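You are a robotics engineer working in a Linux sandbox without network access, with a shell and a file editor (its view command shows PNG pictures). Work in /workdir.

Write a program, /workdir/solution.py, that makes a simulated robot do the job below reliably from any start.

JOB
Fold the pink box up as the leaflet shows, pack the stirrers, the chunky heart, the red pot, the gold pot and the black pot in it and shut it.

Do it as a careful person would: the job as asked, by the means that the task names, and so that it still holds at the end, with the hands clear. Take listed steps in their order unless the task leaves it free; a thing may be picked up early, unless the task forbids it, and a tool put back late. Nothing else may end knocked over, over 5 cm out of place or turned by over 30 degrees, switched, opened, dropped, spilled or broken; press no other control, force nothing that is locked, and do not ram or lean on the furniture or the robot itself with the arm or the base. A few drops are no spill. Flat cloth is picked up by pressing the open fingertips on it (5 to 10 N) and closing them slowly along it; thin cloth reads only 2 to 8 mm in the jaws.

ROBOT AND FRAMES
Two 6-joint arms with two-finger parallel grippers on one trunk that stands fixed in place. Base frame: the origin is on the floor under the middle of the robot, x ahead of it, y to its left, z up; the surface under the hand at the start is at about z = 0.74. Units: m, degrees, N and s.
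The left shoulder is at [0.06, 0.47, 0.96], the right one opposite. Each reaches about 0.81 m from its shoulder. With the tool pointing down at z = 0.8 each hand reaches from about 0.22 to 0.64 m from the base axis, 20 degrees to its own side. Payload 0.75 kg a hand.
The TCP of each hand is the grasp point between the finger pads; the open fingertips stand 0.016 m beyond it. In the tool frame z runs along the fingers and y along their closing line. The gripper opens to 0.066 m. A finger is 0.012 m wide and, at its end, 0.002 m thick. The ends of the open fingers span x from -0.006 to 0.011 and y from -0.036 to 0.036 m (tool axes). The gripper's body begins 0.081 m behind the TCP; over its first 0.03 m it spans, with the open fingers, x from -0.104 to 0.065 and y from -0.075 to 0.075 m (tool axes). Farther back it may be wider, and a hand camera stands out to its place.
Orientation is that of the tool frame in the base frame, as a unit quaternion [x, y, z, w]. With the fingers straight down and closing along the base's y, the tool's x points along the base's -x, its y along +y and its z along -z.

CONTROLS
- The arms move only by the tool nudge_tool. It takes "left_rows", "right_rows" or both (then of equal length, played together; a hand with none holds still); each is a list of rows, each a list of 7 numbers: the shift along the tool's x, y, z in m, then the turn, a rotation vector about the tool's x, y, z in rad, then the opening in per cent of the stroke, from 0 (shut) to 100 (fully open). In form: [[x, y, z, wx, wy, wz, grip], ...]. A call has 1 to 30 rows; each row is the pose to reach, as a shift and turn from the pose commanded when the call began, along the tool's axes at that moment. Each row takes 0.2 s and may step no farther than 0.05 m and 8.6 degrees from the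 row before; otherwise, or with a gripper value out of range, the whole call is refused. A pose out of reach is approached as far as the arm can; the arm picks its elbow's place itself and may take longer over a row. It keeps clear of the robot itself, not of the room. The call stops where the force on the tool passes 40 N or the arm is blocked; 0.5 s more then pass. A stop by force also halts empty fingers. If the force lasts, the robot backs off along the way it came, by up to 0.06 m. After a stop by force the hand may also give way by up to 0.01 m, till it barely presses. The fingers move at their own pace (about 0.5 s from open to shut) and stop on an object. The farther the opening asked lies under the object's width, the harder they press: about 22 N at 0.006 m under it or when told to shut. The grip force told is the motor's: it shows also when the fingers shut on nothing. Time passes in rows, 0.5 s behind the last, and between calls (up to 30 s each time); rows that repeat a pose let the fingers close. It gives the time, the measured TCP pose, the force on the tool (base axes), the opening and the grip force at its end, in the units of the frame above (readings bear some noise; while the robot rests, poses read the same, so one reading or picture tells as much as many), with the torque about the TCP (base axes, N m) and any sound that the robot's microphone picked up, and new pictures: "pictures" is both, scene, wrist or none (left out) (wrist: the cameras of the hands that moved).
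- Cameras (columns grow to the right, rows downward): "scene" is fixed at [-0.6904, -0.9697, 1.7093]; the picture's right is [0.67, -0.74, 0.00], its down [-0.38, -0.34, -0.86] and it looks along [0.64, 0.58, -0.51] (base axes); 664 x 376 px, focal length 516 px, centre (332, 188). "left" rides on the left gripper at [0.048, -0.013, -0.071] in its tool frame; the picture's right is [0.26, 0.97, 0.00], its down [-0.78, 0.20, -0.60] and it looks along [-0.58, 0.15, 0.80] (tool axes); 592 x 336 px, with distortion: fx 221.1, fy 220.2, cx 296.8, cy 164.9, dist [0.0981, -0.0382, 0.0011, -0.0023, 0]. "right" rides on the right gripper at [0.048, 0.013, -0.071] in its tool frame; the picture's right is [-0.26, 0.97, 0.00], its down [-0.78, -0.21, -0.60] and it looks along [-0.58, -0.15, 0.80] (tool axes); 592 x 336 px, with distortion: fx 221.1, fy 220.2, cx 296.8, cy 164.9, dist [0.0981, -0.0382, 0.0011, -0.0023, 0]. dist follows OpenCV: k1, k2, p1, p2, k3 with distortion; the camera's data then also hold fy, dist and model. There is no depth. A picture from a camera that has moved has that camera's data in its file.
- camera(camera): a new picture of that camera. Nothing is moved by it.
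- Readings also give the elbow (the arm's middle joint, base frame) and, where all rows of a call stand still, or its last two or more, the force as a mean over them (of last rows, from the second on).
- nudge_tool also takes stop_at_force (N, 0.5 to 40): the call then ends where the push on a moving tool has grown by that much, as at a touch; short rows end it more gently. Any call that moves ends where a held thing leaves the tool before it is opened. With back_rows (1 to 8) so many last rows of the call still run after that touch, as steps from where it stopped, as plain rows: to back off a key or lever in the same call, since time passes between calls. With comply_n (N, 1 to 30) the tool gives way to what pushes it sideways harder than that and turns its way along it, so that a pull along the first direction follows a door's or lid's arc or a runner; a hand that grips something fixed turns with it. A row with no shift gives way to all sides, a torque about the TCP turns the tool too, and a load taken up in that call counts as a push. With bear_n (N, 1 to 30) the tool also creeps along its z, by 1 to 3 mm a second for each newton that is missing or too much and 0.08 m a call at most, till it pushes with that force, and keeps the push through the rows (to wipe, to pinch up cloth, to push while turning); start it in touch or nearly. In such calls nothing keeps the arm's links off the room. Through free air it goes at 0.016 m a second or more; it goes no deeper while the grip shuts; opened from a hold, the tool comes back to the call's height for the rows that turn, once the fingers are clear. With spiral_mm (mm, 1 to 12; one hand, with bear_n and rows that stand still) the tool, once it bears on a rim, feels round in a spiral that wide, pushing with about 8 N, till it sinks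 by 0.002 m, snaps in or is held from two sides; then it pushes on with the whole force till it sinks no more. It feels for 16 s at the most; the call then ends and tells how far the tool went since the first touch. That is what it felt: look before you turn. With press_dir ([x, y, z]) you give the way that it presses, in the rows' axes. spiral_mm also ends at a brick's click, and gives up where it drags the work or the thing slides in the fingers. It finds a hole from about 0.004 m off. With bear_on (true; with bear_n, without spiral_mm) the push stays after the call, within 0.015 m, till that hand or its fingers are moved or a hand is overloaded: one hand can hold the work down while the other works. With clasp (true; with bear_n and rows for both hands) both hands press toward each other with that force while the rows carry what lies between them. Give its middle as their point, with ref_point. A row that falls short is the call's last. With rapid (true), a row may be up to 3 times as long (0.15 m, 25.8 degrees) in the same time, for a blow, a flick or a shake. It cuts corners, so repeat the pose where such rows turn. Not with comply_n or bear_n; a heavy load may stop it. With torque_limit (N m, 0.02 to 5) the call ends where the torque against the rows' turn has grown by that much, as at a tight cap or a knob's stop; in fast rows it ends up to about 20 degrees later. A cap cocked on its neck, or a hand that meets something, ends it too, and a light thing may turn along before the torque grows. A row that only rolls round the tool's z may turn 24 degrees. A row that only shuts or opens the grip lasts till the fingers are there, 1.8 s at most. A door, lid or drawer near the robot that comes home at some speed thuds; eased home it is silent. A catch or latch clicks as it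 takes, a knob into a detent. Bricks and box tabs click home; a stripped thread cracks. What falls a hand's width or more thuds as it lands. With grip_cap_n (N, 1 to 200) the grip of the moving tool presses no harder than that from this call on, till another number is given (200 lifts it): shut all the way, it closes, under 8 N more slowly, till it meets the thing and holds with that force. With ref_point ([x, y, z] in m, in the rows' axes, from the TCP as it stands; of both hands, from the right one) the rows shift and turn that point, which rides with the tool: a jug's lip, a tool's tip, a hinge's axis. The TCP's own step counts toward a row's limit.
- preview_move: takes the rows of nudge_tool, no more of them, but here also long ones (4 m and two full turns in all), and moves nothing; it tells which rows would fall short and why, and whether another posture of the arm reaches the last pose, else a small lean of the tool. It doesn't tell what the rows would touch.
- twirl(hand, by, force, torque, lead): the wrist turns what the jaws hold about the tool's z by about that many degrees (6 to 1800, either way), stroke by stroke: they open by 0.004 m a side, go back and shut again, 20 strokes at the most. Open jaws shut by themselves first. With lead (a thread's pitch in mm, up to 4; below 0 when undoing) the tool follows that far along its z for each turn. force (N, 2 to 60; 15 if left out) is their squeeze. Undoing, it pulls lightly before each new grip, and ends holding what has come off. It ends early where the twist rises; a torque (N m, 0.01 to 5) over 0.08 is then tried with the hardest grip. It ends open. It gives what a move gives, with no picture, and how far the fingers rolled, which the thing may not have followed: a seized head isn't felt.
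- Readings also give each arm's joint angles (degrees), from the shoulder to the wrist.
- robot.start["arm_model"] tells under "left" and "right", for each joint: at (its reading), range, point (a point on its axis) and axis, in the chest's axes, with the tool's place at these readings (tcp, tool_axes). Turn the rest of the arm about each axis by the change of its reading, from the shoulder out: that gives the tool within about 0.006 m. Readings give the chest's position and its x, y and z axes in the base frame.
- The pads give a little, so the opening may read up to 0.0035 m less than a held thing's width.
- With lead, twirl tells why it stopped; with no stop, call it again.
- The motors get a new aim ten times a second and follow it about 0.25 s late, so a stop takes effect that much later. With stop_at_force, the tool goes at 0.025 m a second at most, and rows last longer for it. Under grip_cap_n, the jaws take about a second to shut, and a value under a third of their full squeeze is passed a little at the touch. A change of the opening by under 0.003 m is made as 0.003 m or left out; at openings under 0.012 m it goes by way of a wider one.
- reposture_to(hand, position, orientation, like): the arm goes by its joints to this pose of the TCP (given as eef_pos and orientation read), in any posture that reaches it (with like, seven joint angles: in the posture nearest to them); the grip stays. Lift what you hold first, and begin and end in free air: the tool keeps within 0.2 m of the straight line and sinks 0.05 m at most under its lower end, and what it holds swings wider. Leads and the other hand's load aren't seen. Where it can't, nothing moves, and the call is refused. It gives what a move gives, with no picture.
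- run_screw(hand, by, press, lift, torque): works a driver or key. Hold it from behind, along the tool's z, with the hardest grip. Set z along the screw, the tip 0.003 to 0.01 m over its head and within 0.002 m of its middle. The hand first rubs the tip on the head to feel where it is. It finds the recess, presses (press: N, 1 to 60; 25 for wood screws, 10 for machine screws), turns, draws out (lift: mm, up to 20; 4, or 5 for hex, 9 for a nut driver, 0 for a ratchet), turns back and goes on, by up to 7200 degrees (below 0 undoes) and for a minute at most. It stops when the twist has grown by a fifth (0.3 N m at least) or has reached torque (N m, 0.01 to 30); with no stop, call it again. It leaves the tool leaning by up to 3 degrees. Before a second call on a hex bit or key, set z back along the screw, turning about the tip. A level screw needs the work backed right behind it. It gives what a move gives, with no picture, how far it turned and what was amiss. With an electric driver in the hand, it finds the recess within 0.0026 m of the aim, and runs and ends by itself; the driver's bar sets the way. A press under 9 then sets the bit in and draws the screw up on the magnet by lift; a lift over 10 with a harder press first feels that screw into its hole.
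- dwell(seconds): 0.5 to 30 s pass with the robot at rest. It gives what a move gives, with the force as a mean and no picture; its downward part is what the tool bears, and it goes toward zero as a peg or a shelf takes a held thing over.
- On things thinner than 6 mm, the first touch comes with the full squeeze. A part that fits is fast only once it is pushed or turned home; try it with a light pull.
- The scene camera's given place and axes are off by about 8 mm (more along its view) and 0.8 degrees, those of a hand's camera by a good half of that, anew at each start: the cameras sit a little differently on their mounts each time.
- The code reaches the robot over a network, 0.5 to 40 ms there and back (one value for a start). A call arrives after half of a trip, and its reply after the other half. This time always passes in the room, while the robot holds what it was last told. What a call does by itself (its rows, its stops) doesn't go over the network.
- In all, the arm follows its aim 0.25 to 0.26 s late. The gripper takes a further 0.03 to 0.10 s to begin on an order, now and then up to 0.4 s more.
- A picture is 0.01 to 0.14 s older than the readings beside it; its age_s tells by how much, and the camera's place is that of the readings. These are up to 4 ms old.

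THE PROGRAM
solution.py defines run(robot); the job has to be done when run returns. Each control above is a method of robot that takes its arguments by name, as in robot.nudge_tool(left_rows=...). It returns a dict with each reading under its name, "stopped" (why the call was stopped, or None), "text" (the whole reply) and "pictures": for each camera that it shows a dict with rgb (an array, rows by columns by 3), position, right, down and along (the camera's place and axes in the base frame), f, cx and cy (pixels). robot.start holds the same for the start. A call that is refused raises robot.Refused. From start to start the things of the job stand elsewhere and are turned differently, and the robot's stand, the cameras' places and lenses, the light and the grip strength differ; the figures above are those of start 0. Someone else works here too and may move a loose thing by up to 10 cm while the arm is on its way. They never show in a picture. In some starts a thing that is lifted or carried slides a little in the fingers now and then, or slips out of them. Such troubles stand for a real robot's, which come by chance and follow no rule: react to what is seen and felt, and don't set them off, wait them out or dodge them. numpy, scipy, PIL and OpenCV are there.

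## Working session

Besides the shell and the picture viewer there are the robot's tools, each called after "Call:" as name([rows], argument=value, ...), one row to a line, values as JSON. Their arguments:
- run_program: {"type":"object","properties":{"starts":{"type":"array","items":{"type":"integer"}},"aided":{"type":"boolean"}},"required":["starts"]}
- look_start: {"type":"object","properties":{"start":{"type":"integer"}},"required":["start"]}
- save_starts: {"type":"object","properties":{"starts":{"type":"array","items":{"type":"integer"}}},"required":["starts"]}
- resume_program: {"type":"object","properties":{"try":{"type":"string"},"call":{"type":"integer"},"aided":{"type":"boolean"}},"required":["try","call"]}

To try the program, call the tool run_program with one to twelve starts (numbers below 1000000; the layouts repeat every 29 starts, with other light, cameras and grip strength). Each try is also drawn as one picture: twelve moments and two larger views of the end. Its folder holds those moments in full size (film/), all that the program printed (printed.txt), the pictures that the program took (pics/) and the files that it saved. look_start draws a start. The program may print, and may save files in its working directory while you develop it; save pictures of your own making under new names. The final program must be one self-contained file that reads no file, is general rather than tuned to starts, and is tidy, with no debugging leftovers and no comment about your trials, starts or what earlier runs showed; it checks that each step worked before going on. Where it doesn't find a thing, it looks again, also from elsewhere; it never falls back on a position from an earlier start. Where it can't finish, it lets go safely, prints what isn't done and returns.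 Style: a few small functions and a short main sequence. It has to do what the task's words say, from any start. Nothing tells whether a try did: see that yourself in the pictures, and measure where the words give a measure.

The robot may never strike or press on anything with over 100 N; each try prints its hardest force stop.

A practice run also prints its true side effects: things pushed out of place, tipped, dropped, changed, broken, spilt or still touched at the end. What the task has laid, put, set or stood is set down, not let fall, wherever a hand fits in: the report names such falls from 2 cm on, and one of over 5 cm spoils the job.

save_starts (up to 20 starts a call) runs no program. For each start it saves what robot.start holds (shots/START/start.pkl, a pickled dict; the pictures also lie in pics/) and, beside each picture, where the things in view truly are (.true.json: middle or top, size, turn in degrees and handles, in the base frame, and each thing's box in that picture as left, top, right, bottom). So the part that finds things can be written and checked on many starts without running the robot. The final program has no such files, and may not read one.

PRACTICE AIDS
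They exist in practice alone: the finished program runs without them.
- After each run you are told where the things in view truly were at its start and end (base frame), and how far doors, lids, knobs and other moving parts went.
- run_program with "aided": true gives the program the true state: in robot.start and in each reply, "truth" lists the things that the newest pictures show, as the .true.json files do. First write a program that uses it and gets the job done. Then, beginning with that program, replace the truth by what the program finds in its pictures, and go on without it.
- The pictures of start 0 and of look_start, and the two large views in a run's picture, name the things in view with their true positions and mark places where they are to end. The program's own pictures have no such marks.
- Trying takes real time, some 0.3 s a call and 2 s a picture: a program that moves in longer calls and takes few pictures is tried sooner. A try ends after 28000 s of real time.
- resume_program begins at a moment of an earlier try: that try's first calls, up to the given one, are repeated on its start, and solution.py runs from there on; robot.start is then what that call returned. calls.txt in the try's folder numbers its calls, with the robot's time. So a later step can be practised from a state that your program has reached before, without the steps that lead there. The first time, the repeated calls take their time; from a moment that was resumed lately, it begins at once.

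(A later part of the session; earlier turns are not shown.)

```bash
cd /workdir; cat v2/base.py v2/cam.py v2/arm.py
```

```text
import cv2
import numpy as np
from scipy import ndimage
from scipy.spatial import cKDTree
from scipy.spatial.transform import Rotation as Rot

HANDS = ("left", "right")
SIGN = {"left": -1.0, "right": 1.0}
TABLE = 0.74
UPPER, FORE, HAND = np.hypot(0.0594, 0.3), 0.3, 0.2
UPPER_LEAN = np.arctan2(0.0594, 0.3)
TOOL0 = np.array([[0, 0, 1.0], [0, 1, 0], [-1, 0, 0]])
LIMITS = np.radians([[-175, 175], [-104, 70], [2, 178], [-168, 168], [-105, 126], [-168, 168]])

def rx(a):
    c, s = np.cos(a), np.sin(a)
    return np.array([[1, 0, 0], [0, c, -s], [0, s, c]])
def ry(a):
    c, s = np.cos(a), np.sin(a)
    return np.array([[c, 0, s], [0, 1, 0], [-s, 0, c]])
def rz(a):
    c, s = np.cos(a), np.sin(a)
    return np.array([[c, -s, 0], [s, c, 0], [0, 0, 1]])
def unit(v):
    v = np.asarray(v, float)
    return v / np.linalg.norm(v)
def pose(R=np.eye(3), p=(0, 0, 0)):
    T = np.eye(4)
    T[:3, :3], T[:3, 3] = R, p
    return T
def inv(T):
    return pose(T[:3, :3].T, -T[:3, :3].T @ T[:3, 3])
def apply(T, pts):
    return np.asarray(pts, float) @ T[:3, :3].T + T[:3, 3]
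def rotvec(R):
    return Rot.from_matrix(R).as_rotvec()
def rotmat(v):
    return cv2.Rodrigues(np.asarray(v, float))[0]
def shoulder(hand):
    return np.array([0.06, -0.47 * SIGN[hand], 0.96])

def fk(hand, q):
    s = SIGN[hand]
    R = rz(s * q[0])
    elbow = shoulder(hand) + R @ ry(q[1] + UPPER_LEAN)[:, 2] * UPPER
    R = R @ ry(q[1] + q[2] - np.pi / 2)
    wrist = elbow + R[:, 0] * FORE
    R = R @ rx(s * q[3]) @ ry(q[4]) @ rx(s * q[5])
    return pose(R @ TOOL0, wrist + R[:, 0] * HAND)

def ik(hand, T, near=None):
    s = SIGN[hand]
    w = T[:3, 3] - HAND * T[:3, 2] - shoulder(hand)
    d = np.linalg.norm(w)
    if d > UPPER + FORE - 1e-4:
        return None
    yaw = np.arctan2(w[1], w[0])
    line = np.arctan2(np.hypot(w[0], w[1]), w[2])
    q2 = line - np.arccos((UPPER**2 + d * d - FORE**2) / (2 * UPPER * d)) - UPPER_LEAN
    fore = line + np.arccos((FORE**2 + d * d - UPPER**2) / (2 * FORE * d))
    M = (rz(yaw) @ ry(fore - np.pi / 2)).T @ T[:3, :3] @ TOOL0.T
    q4, q5, q6 = np.arctan2(M[1, 0], -M[2, 0]), np.arccos(np.clip(M[0, 0], -1, 1)), np.arctan2(M[0, 1], M[0, 2])
    return np.array([s * yaw, q2, fore - q2, s * q4, q5, s * q6])

def joints(reply, hand):
    return np.radians(np.delete(reply[hand + "_joint angles"], 2))

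def down(yaw=0.0, pitch=0.0, roll=0.0):
    """tool down, tool -x toward azimuth yaw; pitch tilts the fingers toward that azimuth"""
    return rz(np.radians(yaw)) @ ry(-np.radians(pitch)) @ rx(np.radians(roll)) @ np.diag([-1.0, 1, -1])

def cam_pose(pic):
    R = np.column_stack([pic["right"], pic["down"], pic["along"]])
    u, _, vt = np.linalg.svd(R)
    return pose(u @ vt, pic["position"])

def project(pic, pts):
    """Pixels of points given in the camera's frame."""
    z = np.maximum(pts[..., 2], 1e-4)
    x, y = pts[..., 0] / z, pts[..., 1] / z
    if "dist" in pic:
        k1, k2, p1, p2, k3 = pic["dist"]
        r2 = np.minimum(x * x + y * y, 2.6)
        k = 1 + r2 * (k1 + r2 * (k2 + r2 * k3))
        x, y = x * k + 2 * p1 * x * y + p2 * (r2 + 2 * x * x), y * k + p1 * (r2 + 2 * y * y) + 2 * p2 * x * y
    return np.stack([pic["f"] * x + pic["cx"], pic.get("fy", pic["f"]) * y + pic["cy"]], -1)

def top_view(pic, T, xs, ys, z=0.0):
    """The picture resampled on the plane z of the frame in which the camera has the pose T."""
    X, Y = np.meshgrid(xs, ys)
    pts = apply(inv(T), np.stack([X, Y, np.full_like(X, z)], -1))
    uv = project(pic, pts).astype(np.float32)
    h, w = pic["rgb"].shape[:2]
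    ok = (pts[..., 2] > 0.02) & (uv[..., 0] > 1) & (uv[..., 0] < w - 2) & (uv[..., 1] > 1) & (uv[..., 1] < h - 2)
    return cv2.remap(pic["rgb"], uv[..., 0], uv[..., 1], cv2.INTER_LINEAR), ok

# ---------------------------------------------------------------- arms
STROKE = 0.066
TIP = np.array([0.004, 0.0, 0.016])
COMPLIANCE = np.array([0.007, 0.0038, 0.0044, 0.025, 0.027, 0.05])
FRICTION = np.radians([0.27, 0.53, 0.46, 0.15, 0.15, 0.3])

class Trouble(Exception):
    """A step that cannot be carried out."""

def twist(x):
    return pose(rotmat(x[:3]), x[3:6])

def blend(A, B, t):
    return pose(A[:3, :3] @ rotmat(t * rotvec(A[:3, :3].T @ B[:3, :3])), A[:3, 3] + t * (B[:3, 3] - A[:3, 3]))

def apart(A, B):
    return np.linalg.norm(A[:3, 3] - B[:3, 3]), np.linalg.norm(rotvec(A[:3, :3].T @ B[:3, :3]))

def subdivide(ways, step, turn):
    """Marks (leg, fraction) that cut lists of poses into steps of at most the given length and turn."""
    marks = []
    for i, legs in enumerate(zip(*[zip(way, way[1:]) for way in ways])):
        n = int(max(max(d / step, a / turn) for d, a in (apart(*leg) for leg in legs))) + 1
        marks += [(i, (k + 1) / n) for k in range(n)]
    return marks

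def read_pose(reply, hand):
    return pose(Rot.from_quat(reply[hand + "_orientation"]).as_matrix(), reply[hand + "_eef_pos"])

def leverage(hand, q):
    """How far the weight of the arm acts from the shoulder, the elbow and the wrist."""
    fore = np.sin(q[1] + q[2])
    wrist = fore * np.cos(q[4]) + np.cos(q[1] + q[2]) * np.sin(q[4]) * np.cos(q[3])
    return np.array([0, 0.5 * np.sin(q[1] + UPPER_LEAN) + 0.5 * fore - 0.8, fore - 0.9, 0, wrist, 0])

def droop(q):
    """How far the soft joints hang below their command."""
    fore, back = np.sin(q[1] + q[2]), np.cos(q[1] + q[2])
    hand = fore * np.cos(q[4]) + back * np.sin(q[4]) * np.cos(q[3])
    return np.radians([0, 0.78 * np.sin(q[1] + UPPER_LEAN) + 0.62 * fore + 0.18 * hand, 0.69 * fore,
                       -0.7 * fore * np.sin(q[4]) * np.sin(q[3]), 0.33 * (fore * np.cos(q[3]) * np.cos(q[4]) + back * np.sin(q[4])), 0])

def give(hand, q, force):
    """How far the command has to lead the joints for the fingertips to push with a force."""
    if not force.any():
        return 0.0
    tip = apply(fk(hand, q), TIP)
    return COMPLIANCE * [(apply(fk(hand, q + 1e-6 * e), TIP) - tip) @ force * 1e6 for e in np.eye(6)]

def true_joints(hand, q, error):
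    return q + error[:6] + np.array([0, error[6], error[7], 0, error[8], 0]) * leverage(hand, q)

class Arm:
    """One arm: its calibration, its last command and its last reading."""

    def __init__(self, hand, start):
        self.hand = hand
        self.error = np.zeros(15)
        self.mount = inv(read_pose(start, hand)) @ cam_pose(start["pictures"][hand])
        self.grip, self.bias, self.push = STROKE, np.zeros(6), np.zeros(3)
        self.note(start)
        self.restart()

    def note(self, reply):
        self.read, self.q = read_pose(reply, self.hand), joints(reply, self.hand)
        self.gap, self.squeeze = reply[self.hand + "_finger_gap"], reply[self.hand + "_gripper_force"]
        self.force = np.array(reply[self.hand + "_contact_force"])

    def restart(self):
        """The command has been set to the measured pose."""
        self.cmd, self.aim, self.aim_q, self.lead = self.read, self.tool(), self.q, np.zeros(6)
        self.unsure = True

    def correction(self, q, error=None):
        return fk(self.hand, true_joints(self.hand, q, self.error if error is None else error)) @ inv(fk(self.hand, q))

    def tool(self):
        return self.correction(self.q) @ self.read

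    def motors(self, T):
        q = ik(self.hand, T)
        if q is not None:
            q = q - (true_joints(self.hand, q - self.error[:6], self.error) - q + self.error[:6])
        return q

    def reaches(self, T, margin=0.04):
        q = self.motors(T)
        return q is not None and bool(np.all(q > LIMITS[:, 0] + margin) and np.all(q < LIMITS[:, 1] - margin)) and q[2] > 0.3 and q[4] > 0.12

    def way_to(self, T):
        """Poses on the way to a pose, with the wrist rolling the way that its stop allows."""
        if not self.reaches(T, 0.0):
            raise Trouble(f"the {self.hand} arm does not reach {T[:3, 3].round(3)}")
        roll = SIGN[self.hand] * (self.motors(T)[5] - self.aim_q[5])
        return [blend(self.aim @ pose(rz(roll)), T, t) @ pose(rz(roll * (t - 1))) for t in np.linspace(0, 1, 9)[1:]]

    def commands(self, path, push=None):
        """Commanded poses for a path of true poses, leading each joint by its friction and load."""
        out, before = [], self.push
        self.push = before if push is None else np.array(push, float)
        for i, T in enumerate(path):
            q = self.motors(T)
            if not self.reaches(T, 0.0):
                raise Trouble(f"the {self.hand} arm does not reach {T[:3, 3].round(3)}")
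            self.lead = np.clip(self.lead + (q - self.aim_q) / np.radians(0.15), -1, 1)
            self.aim, self.aim_q = T, q
            force = before + (self.push - before) * (i + 1) / len(path)
            out.append(fk(self.hand, q + self.lead * FRICTION - droop(q) - self.bias + give(self.hand, q, force)))
        return out

class Rig:
    """The robot with both arms."""

    def __init__(self, robot):
        self.robot = robot
        self.reply, self.clicks = robot.start, 0
        self.left, self.right = self.arms = [Arm(hand, robot.start) for hand in HANDS]

    def call(self, name, **args):
        self.reply = getattr(self.robot, name)(**args)
        self.clicks += str(self.reply.get("heard")).count("click")
        for arm in self.arms:
            if arm.hand + "_eef_pos" in self.reply:
                arm.note(self.reply)
        return self.reply

    def send(self, plans, **options):
        """Plays equally long lists of (commanded pose, opening), one per arm; tells whether they ran to their end."""
        ways = {arm: [arm.cmd] + [T for T, _ in plan] for arm, plan in plans.items()}
        marks = subdivide(ways.values(), 0.048, 0.145)
        plans = {arm: [(blend(ways[arm][i], plan[i][0], t), plan[i][1]) for i, t in marks] for arm, plan in plans.items()}
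        count = len(marks)
        for first in range(0, count, 30):
            args = {}
            for arm, plan in plans.items():
                part = plan[first:first + 30]
                steps = [(inv(arm.cmd) @ T, gap) for T, gap in part]
                args[arm.hand + "_rows"] = [[*map(float, D[:3, 3]), *map(float, rotvec(D[:3, :3])), float(np.clip(100 * gap / STROKE, 0, 100))] for D, gap in steps]
                arm.cmd, arm.grip = part[-1]
            reply = self.call("nudge_tool", **args, **options)
            if reply["stopped"] or "out of reach" in reply["text"]:
                for arm in self.arms if reply["stopped"] else plans:
                    arm.restart()
                return False
        return True

    def move(self, paths, speed=0.03, gaps={}, pushes={}, **options):
        """Leads the arms through their lists of true poses, at most `speed` metres a row.

        An arm's opening is one value or one for each pose; its push grows evenly to the given force."""
        legs = max(len(p) for p in paths.values())
        ways = {arm: [arm.aim] + list(p) + list(p[-1:]) * (legs - len(p)) for arm, p in paths.items()}
        marks = subdivide(ways.values(), min(speed, 0.034), min(0.115, 8 * speed))
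        plans = {}
        for arm, w in ways.items():
            gap = gaps.get(arm, arm.grip)
            openings = np.interp([i + t for i, t in marks], range(legs + 1), [arm.grip, *gap] if np.ndim(gap) else [gap] * (legs + 1))
            plans[arm] = list(zip(arm.commands([blend(w[i], w[i + 1], t) for i, t in marks], pushes.get(arm)), openings))
        return self.send(plans, **options)

    def go(self, arm, *poses, gap=None, push=None, **options):
        return self.move({arm: poses}, gaps={} if gap is None else {arm: gap}, pushes={arm: push}, **options)

    def swing(self, arm, T, **options):
        """Goes to a pose in free air."""
        if arm.unsure:
            self.jump(arm, arm.aim)
        return self.go(arm, *arm.way_to(T), **options)

    def press(self, arm, force):
        return self.go(arm, arm.aim, arm.aim, push=force)

    def settle(self, *arms):
        """In free air: learns how far the joints rest from their aim and takes that out."""
        for arm in arms:
            miss = arm.q - arm.aim_q
            arm.bias = np.clip(arm.bias + 0.8 * miss, -0.02, 0.02)
            arm.lead = np.clip(arm.lead - miss / np.radians(0.1), -1, 1)
        self.move({arm: [arm.aim] for arm in arms})

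    def jump(self, arm, T):
        """Goes to a pose in free air by the joints, which also makes the command known exactly."""
        q = arm.motors(T)
        arm.cmd = fk(arm.hand, q - droop(q))
        self.call("reposture_to", hand=arm.hand, position=arm.cmd[:3, 3].tolist(), orientation=Rot.from_matrix(arm.cmd[:3, :3]).as_quat().tolist(), like=np.degrees(np.insert(q, 2, 0)).tolist())
        arm.aim, arm.aim_q, arm.lead, arm.unsure = T, q, np.zeros(6), False

    def park(self, arm):
        """Takes a hand up and aside."""
        if apart(arm.aim, PARK[arm.hand])[0] > 0.05:
            if arm.aim[2, 3] < TABLE + 0.12:
                self.go(arm, within_reach(arm, raised(arm.aim, TABLE + 0.13 - arm.aim[2, 3])), push=np.zeros(3))
            self.swing(arm, PARK[arm.hand])

    def look(self, source):
        """A new picture from an arm's camera or from the scene's."""
        name = getattr(source, "hand", source)
        return View(self.call("camera", camera=name)["pictures"][name], source if isinstance(source, Arm) else None)
```

```bash
cd /workdir; cat v2/model.py v2/hands.py v2/track.py
```

```text
# ---------------------------------------------------------------- the box's shape
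CARD = 0.0026
SIDE = {1: "right", -1: "left"}
END = {1: "back", -1: "front"}

def mirrored(half):
    return half + [(-x, y) for x, y in half[::-1]]

def design():
    """Each panel's parent and its outline in the flat blank (mm); the outline's last and first corner lie on the crease."""
    panels = {"base": (None, mirrored([(96.5, -86.5), (96.5, 86.5)])),
              "front wall": ("base", mirrored([(97.5, -86.5), (97.5, -137.5)])),
              "wall top": ("front wall", mirrored([(95.5, -137.5), (95.5, -144.4)])),
              "inner wall": ("wall top", mirrored([(93.6, -144.4), (91.6, -193.8), (70, -193.8), (66, -196.7), (38, -196.7), (34, -193.8)])),
              "back wall": ("base", mirrored([(96.3, 86.5), (96.3, 137.7)])),
              "lid": ("back wall", mirrored([(92.4, 137.7), (92.4, 300.5)])),
              "lid flap": ("lid", mirrored([(87.7, 300.5), (75.6, 344.1)]))}
    for s, side in SIDE.items():
        wing = [(92.4, 141.7), (111.2, 153), (124.4, 170.3), (135.2, 191.5), (135.2, 278), (92.4, 294.8)]
        panels[f"{side} lid wing"] = ("lid", [(s * x, y) for x, y in wing])
        panels[f"{side} side"] = ("base", [(s * x, y) for x, y in [(96.5, -83.2), (147.7, -83.2), (147.7, 83.2), (96.5, 83.2)]])
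        for t, end in END.items():
            ear = [(100, 83.2), (100, 142.7), (135.7, 142.7), (145.8, 122.8), (145.8, 83.2)]
            panels[f"{side} {end} ear"] = (f"{side} side", [(s * x, t * y) for x, y in ear])
    return panels

class Panel:
    """A panel of the blank, with its crease and points along its edges."""

    def __init__(self, name, parent, outline):
        self.name, self.parent = name, parent
        self.outline = np.c_[outline, np.zeros(len(outline))] / 1000
        a, b = self.outline[0], self.outline[-1]
        middle = self.outline.mean(0)
        self.pivot = (a + b) / 2 + Z * CARD / 2
        self.outward = unit(np.cross(Z, b - a))
        self.outward *= np.sign(self.outward @ (middle - a))
        self.width = ((self.outline - a) @ self.outward).max()
        self.points, self.along = along_lines(zip(self.outline, np.roll(self.outline, -1, 0)), 0.004)
        self.normals = np.cross(self.along, Z)
        self.normals *= np.sign(((self.points - middle) * self.normals).sum(1))[:, None]

    def fold(self, degrees):
        R = rotmat(np.radians(degrees) * np.cross(self.outward, Z))
        return pose(R, self.pivot - R @ self.pivot)

def along_lines(lines, spacing):
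    """Points spread over line segments, with the segments' directions."""
    pts, dirs = [], []
    for a, b in lines:
        n = int(np.linalg.norm(b - a) / spacing) - 1
        pts += [a + (b - a) * (i + 1) / (n + 1) for i in range(n)]
        dirs += [unit(b - a)] * n
    return np.array(pts), np.array(dirs)

X, Y, Z = np.eye(3)
PANELS = {name: Panel(name, *entry) for name, entry in design().items()}

def cell_of(pts):
    """The index of points of the flat blank in its map."""
    return np.clip(pts[:, 1] * 2000 + 420, 0, 1139).astype(int), np.clip(pts[:, 0] * 2000 + 320, 0, 639).astype(int)

def blank_map():
    labels = np.full((1140, 640), -1, np.int16)
    for i, panel in enumerate(PANELS.values()):
        cv2.fillPoly(labels, [np.column_stack(cell_of(panel.outline)[::-1]).astype(np.int32)], i)
    return labels

BLANK = blank_map()
OWNER = np.concatenate([[i] * len(p.points) for i, p in enumerate(PANELS.values())])
POINTS, ALONG, NORMALS = (np.vstack([getattr(p, part) for p in PANELS.values()]) for part in ("points", "along", "normals"))
CUT = BLANK[cell_of(POINTS + 0.0015 * NORMALS)] < 0

def frames(angles):
    """Where each panel lies in the box's frame for the given angles of the creases."""
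    found = {None: np.eye(4)}
    for name, panel in PANELS.items():
        found[name] = found[panel.parent] @ panel.fold(angles[name]) if angles.get(name) else found[panel.parent]
    return np.array(list(found.values())[1:])

def turned(Ts, vectors):
    return np.einsum("nij,nj->ni", Ts[:, :3, :3], vectors)

def placed(Ts, pts):
    return turned(Ts, pts) + Ts[:, :3, 3]

def first_hit(Ts, eye, targets):
    """How far along the rays from the eye, as a share of the way to each target, the box is met."""
    nearest = np.full(len(targets), np.inf)
    for i, T in enumerate(Ts):
        start, rays = (eye - T[:3, 3]) @ T[:3, :3], (targets - eye) @ T[:3, :3]
        share = (np.clip(start[2], 0, CARD) - start[2]) / (rays[:, 2] + 1e-12)
        hit = (share > 0) & (BLANK[cell_of(start + share[:, None] * rays)] == i)
        nearest[hit] = np.minimum(nearest[hit], share[hit])
    return nearest

def visible_edges(Ts, eye, pixel):
    """The edges at which pink borders on a cut face or on the background, seen from the eye; `pixel` is a pixel's angle.

    Gives their panels, their points in the blank and, in the box's frame, the way from the pink side across them."""
    owner = np.tile(OWNER, 2)
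    upper = np.repeat([1.0, -1.0], len(OWNER))
    flat_pts = np.tile(POINTS, (2, 1)) + (upper[:, None] > 0) * CARD * Z
    pts, along, normal = placed(Ts[owner], flat_pts), turned(Ts[owner], np.tile(ALONG, (2, 1))), turned(Ts[owner], np.tile(NORMALS, (2, 1)))
    face, sight = Ts[owner, :3, 2] * upper[:, None], pts - eye
    reach = np.linalg.norm(sight, axis=1)
    across = np.cross(sight, along)
    across /= np.linalg.norm(across, axis=1, keepdims=True) + 1e-12
    on_cut = np.tile(CUT, 2) & ((sight * normal).sum(1) < 0) & (CARD * np.abs((across * face).sum(1)) > pixel * reach)
    across *= np.sign((across * np.where(on_cut[:, None], -face, normal)).sum(1))[:, None]
    step = across * (pixel * reach)[:, None]
    pink, close, beyond = (first_hit(Ts, eye, pts + k * step) for k in (-3, 0.6, 4))
    outline = ((sight * face).sum(1) < 0) & np.isinf(close) & np.isinf(beyond)
    ok = np.isfinite(pink) & (outline | on_cut & (close > 1 - 0.004 / reach))
    return owner[ok], flat_pts[ok], along[ok], across[ok], on_cut[ok]

# ---------------------------------------------------------------- hand poses
def hand_at(frame, tip, pointing, closing, offset=0.0):
    """The tool pose that puts a fingertip, `offset` along the closing line from the middle, on a point of the frame."""
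    z = unit(pointing)
    y = unit(closing - z * np.dot(closing, z))
    R = np.column_stack([np.cross(y, z), y, z])
    return frame @ pose(R, np.asarray(tip, float) - R @ (TIP + [0, offset, 0]))

def slant(toward, degrees):
    """Down, leaning so that the tip goes toward a level direction."""
    a = np.radians(degrees)
    return np.sin(a) * unit([toward[0], toward[1], 0]) + [0, 0, -np.cos(a)]

def raised(T, height):
    return pose(T[:3, :3], T[:3, 3] + [0, 0, height])

def tip_of(arm, frame, offset=0.0):
    return apply(inv(frame) @ arm.tool(), TIP + [0, offset, 0])

def shifted(T, shift):
    return pose(T[:3, :3], T[:3, 3] + shift)

def within_reach(arm, T):
    """The pose, drawn back toward the shoulder till the arm reaches it with ease."""
    for _ in range(40):
        if arm.reaches(T) and arm.motors(T)[2] > 0.5:
            break
        T = shifted(T, 0.01 * unit((shoulder(arm.hand) - T[:3, 3]) * [1, 1, 0]))
    return T

# ---------------------------------------------------------------- finding the box in pictures
FINGER = np.array([(-1, 0, 16), (9, 0, 16), (9, 2, 16), (-1, 2, 16), (18, 20, -24), (-25, 0, -50), (26, 0, -50), (28, 36, -50), (-25, 36, -50)]) / 1000
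CAMERA_SPREAD = np.array([0.008, 0.008, 0.008, 0.002, 0.002, 0.002])

class View:
    """A picture, with the arm's joints and opening if a hand took it."""

    def __init__(self, pic, arm=None):
        self.pic, self.arm, self.told = pic, arm, cam_pose(pic)
        r, g, b = np.moveaxis(pic["rgb"].astype(np.float32), 2, 0)
        self.pink, self.value = np.minimum(r - g, 1.5 * (r + b - 2 * g)), np.maximum(r, np.maximum(g, b))
        self.open = np.ones(r.shape, np.uint8)
        if arm is not None:
            self.q = arm.q
            for side in (1, -1):
                corners = (FINGER + Y * arm.gap / 2) * [1, side, 1]
                hull = np.vstack([np.linspace(a, b, 6) for a in corners for b in corners])
                cv2.fillConvexPoly(self.open, cv2.convexHull(self.pixels(arm.mount @ twist(arm.error[9:]), hull).astype(np.int32)), 0)
        self.open = cv2.erode(self.open, np.ones((7, 7), np.uint8), borderValue=0).astype(np.float32)

    def camera(self, error=None):
        if self.arm is None:
            return self.told
        error = self.arm.error if error is None else error
        return self.arm.correction(self.q, error) @ self.told @ twist(error[9:])

    def pixels(self, T, pts):
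        return project(self.pic, apply(inv(T), pts))

    def shows(self, T, pts):
        local = apply(inv(T), pts)
        ahead = (local[..., 2] > 0.03) & (np.hypot(local[..., 0], local[..., 1]) < 1.5 * local[..., 2])
        return ahead & (sample(self.open, project(self.pic, local)) > 0.5)

def sample(image, xy):
    rows = np.clip(xy, -9, 9999).astype(np.float32).reshape(-1, xy.shape[-2], 2)
    return cv2.remap(image, rows, None, cv2.INTER_LINEAR, borderMode=cv2.BORDER_REPLICATE).reshape(xy.shape[:-1])

def cross_lines(view, T, pts, along, across, reach):
    """Pixel lines across projected edges, their directions and the offsets of their samples."""
    uv = view.pixels(T, pts)
    tangent = view.pixels(T, pts + along * 1e-3) - uv
    normal = tangent[:, ::-1] * [-1, 1] / (np.linalg.norm(tangent, axis=1, keepdims=True) + 1e-9)
    normal *= np.sign(((view.pixels(T, pts + across * 1e-3) - uv) * normal).sum(1))[:, None]
    steps = np.arange(-reach - 4, reach + 4.01, 0.5)
    return uv[:, None] + steps[:, None] * normal[:, None], normal, steps

def peaks(strength, weight, xy):
    """The peak on each line that weighs most, to a fraction of a pixel, and whether there is one."""
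    score = weight * ((strength >= np.roll(strength, 1, 1)) & (strength > np.roll(strength, -1, 1)))
    i, k = score.argmax(1).clip(1, strength.shape[1] - 2), np.arange(len(xy))
    a, b, c = strength[k, i - 1], strength[k, i], strength[k, i + 1]
    shift = np.clip(0.5 * (a - c) / np.minimum(a - 2 * b + c, -1e-6), -1, 1)
    return xy[k, i] + shift[:, None] * (xy[k, i + 1] - xy[k, i]), score[k, i] > 0

class Match:
    """The box's edges as they are found within `reach` pixels of where a camera at T in its frame expects them."""

    def __init__(self, view, T, angles, reach):
        Ts = frames(angles)
        owner, flat_pts, along, across, _ = visible_edges(Ts, T[:3, 3], 1 / view.pic["f"])
        pts = placed(Ts[owner], flat_pts)
        cells = np.c_[view.pixels(T, pts) // 3, flat_pts[:, 2]]
        keep = np.intersect1d(np.unique(cells, axis=0, return_index=True)[1], np.flatnonzero(view.shows(T, pts)))
        if len(keep) == 0:
            keep = [0]
        xy, normal, steps = cross_lines(view, T, pts[keep], along[keep], across[keep], reach)
        pink, value = sample(view.pink, xy), sample(view.value, xy)
        fall = -ndimage.gaussian_filter1d(pink, 1.6, axis=1, order=1)
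        within = np.roll(pink, 4, 1)
        allowed = (within > 0.15 * (np.roll(value, 4, 1) + 20)) & (fall > 0.045 * within) & (sample(view.open, xy) > 0.5) & (np.abs(steps) <= reach)
        weight = allowed * np.minimum(fall / np.maximum(within, 1), 0.12) / (1 + (steps / reach)**2)
        found, ok = peaks(fall, weight, xy)
        dark = (value.max(1) < 70) & (pink.max(1) < 12)
        self.view, self.expected = view, owner[keep][~dark]
        self.owner, self.pts, self.found, self.normal = owner[keep][ok], flat_pts[keep][ok], found[ok], normal[ok]

    def keep(self, chosen):
        self.owner, self.pts, self.found, self.normal = (part[chosen] for part in (self.owner, self.pts, self.found, self.normal))

    def misfit(self, T, angles):
        return ((self.view.pixels(T, placed(frames(angles)[self.owner], self.pts)) - self.found) * self.normal).sum(1)

def solve(residuals, spread, scale, start=None, rounds=5):
    """Robust least squares with a normal prior of the given spread around zero."""
    x = np.zeros(len(spread)) if start is None else np.array(start, float)
    for _ in range(rounds):
        r = residuals(x)
        J = np.column_stack([(residuals(x + 1e-3 * s * e) - r) * 1e3 for s, e in zip(spread, np.eye(len(x)))])
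        z = x / spread
        for _ in range(6):
            w = 1 / (scale**2 + (r + J @ (z - x / spread))**2) / 4
            z = np.linalg.solve(J.T @ (w[:, None] * J) + np.eye(len(x)), J.T @ (w * (J @ (x / spread) - r)))
        done, x = np.abs(z - x / spread).max() < 0.02, z * spread
        if done:
            break
    return x

def flat(x, y, yaw):
    return pose(rz(yaw), [x, y, TABLE])

def planar(T):
    return np.array([T[0, 3], T[1, 3], np.arctan2(T[1, 0], T[0, 0]) % (2 * np.pi)])

def slid(T, x):
    return T @ pose(rz(x[2]), [x[0], x[1], 0])

class Fit:
    """The box's place and creases that suit a picture best, sought from a guess.

    `frame` is the place as the arm that looked has to take it, with the errors of its calibration."""

    def __init__(self, view, place, angles, loose=(), reaches=(14, 8, 4, 2.5), slack=1.0):
        names = [name for name in PANELS if name in loose or angles.get(name)]
        spread = np.r_[0.01, 0.01, 0.06, CAMERA_SPREAD * slack, [15 if name in loose else 2 for name in names]]
        camera, x = view.camera(), np.zeros(len(spread))
        def state(x):
            return inv(slid(place, x)) @ camera @ twist(x[3:9]), {**angles, **{name: angles.get(name, 0) + a for name, a in zip(names, x[9:])}}
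        def residuals(x):
            T, now = state(x)
            return np.r_[self.match.misfit(T, now), np.repeat([min(now[name] + 1, 0) for name in names], 8)]
        for reach in reaches:
            self.match = Match(view, *state(x), reach)
            x = solve(residuals, spread, reach / 5, x, 2)
        T, self.angles = state(x)
        self.match.keep(np.abs(self.match.misfit(T, self.angles)) < 1.0)
        self.place, self.frame = slid(place, x), camera @ inv(T)
        found, expected = len(self.match.owner), len(self.match.expected)
        self.share, self.score = found / (expected + 20), 2 * found - expected - 2 * np.sum((x / spread)**2)

def surface(angles, spacing=0.017):
    """Points spread over the panels, in the box's frame."""
    xs, ys = np.meshgrid(np.arange(-0.144, 0.15, spacing), np.arange(-0.19, 0.345, spacing))
    pts = np.c_[xs.ravel(), ys.ravel(), np.full(xs.size, CARD / 2)]
    owner = BLANK[cell_of(pts)]
    return placed(frames(angles)[owner[owner >= 0]], pts[owner >= 0])

def search(view, near, angles, span):
    """The place within `span` of a guess at which the box covers the most pink and the least of other colours."""
    is_pink = view.pink > 0.15 * (view.value + 20)
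    evidence = cv2.GaussianBlur(view.open * (is_pink - 2.0 * (~is_pink & (view.value > 70))).astype(np.float32), (0, 0), 2)
    pts, camera = surface(angles).astype(np.float32), inv(view.camera())
    for step, turn, count in ((0.016, 0.1, int(span / 0.016)), (0.004, 0.02, 5)):
        shifts = step * np.mgrid[-count:count + 1, -count:count + 1, 0:1].reshape(3, -1).T
        tried = []
        for yaw in turn * np.arange(-8, 9):
            T = slid(near, [0, 0, yaw])
            local = (apply(camera @ T, pts) + (shifts @ camera[:3, :3].T)[:, None]).astype(np.float32)
            scores = (sample(evidence, project(view.pic, local)) * (local[..., 2] > 0.6 * np.hypot(local[..., 0], local[..., 1]))).mean(1)
            tried.append((scores.max(), shifted(T, shifts[scores.argmax()])))
        score, near = max(tried, key=lambda entry: entry[0])
    return near, score
```

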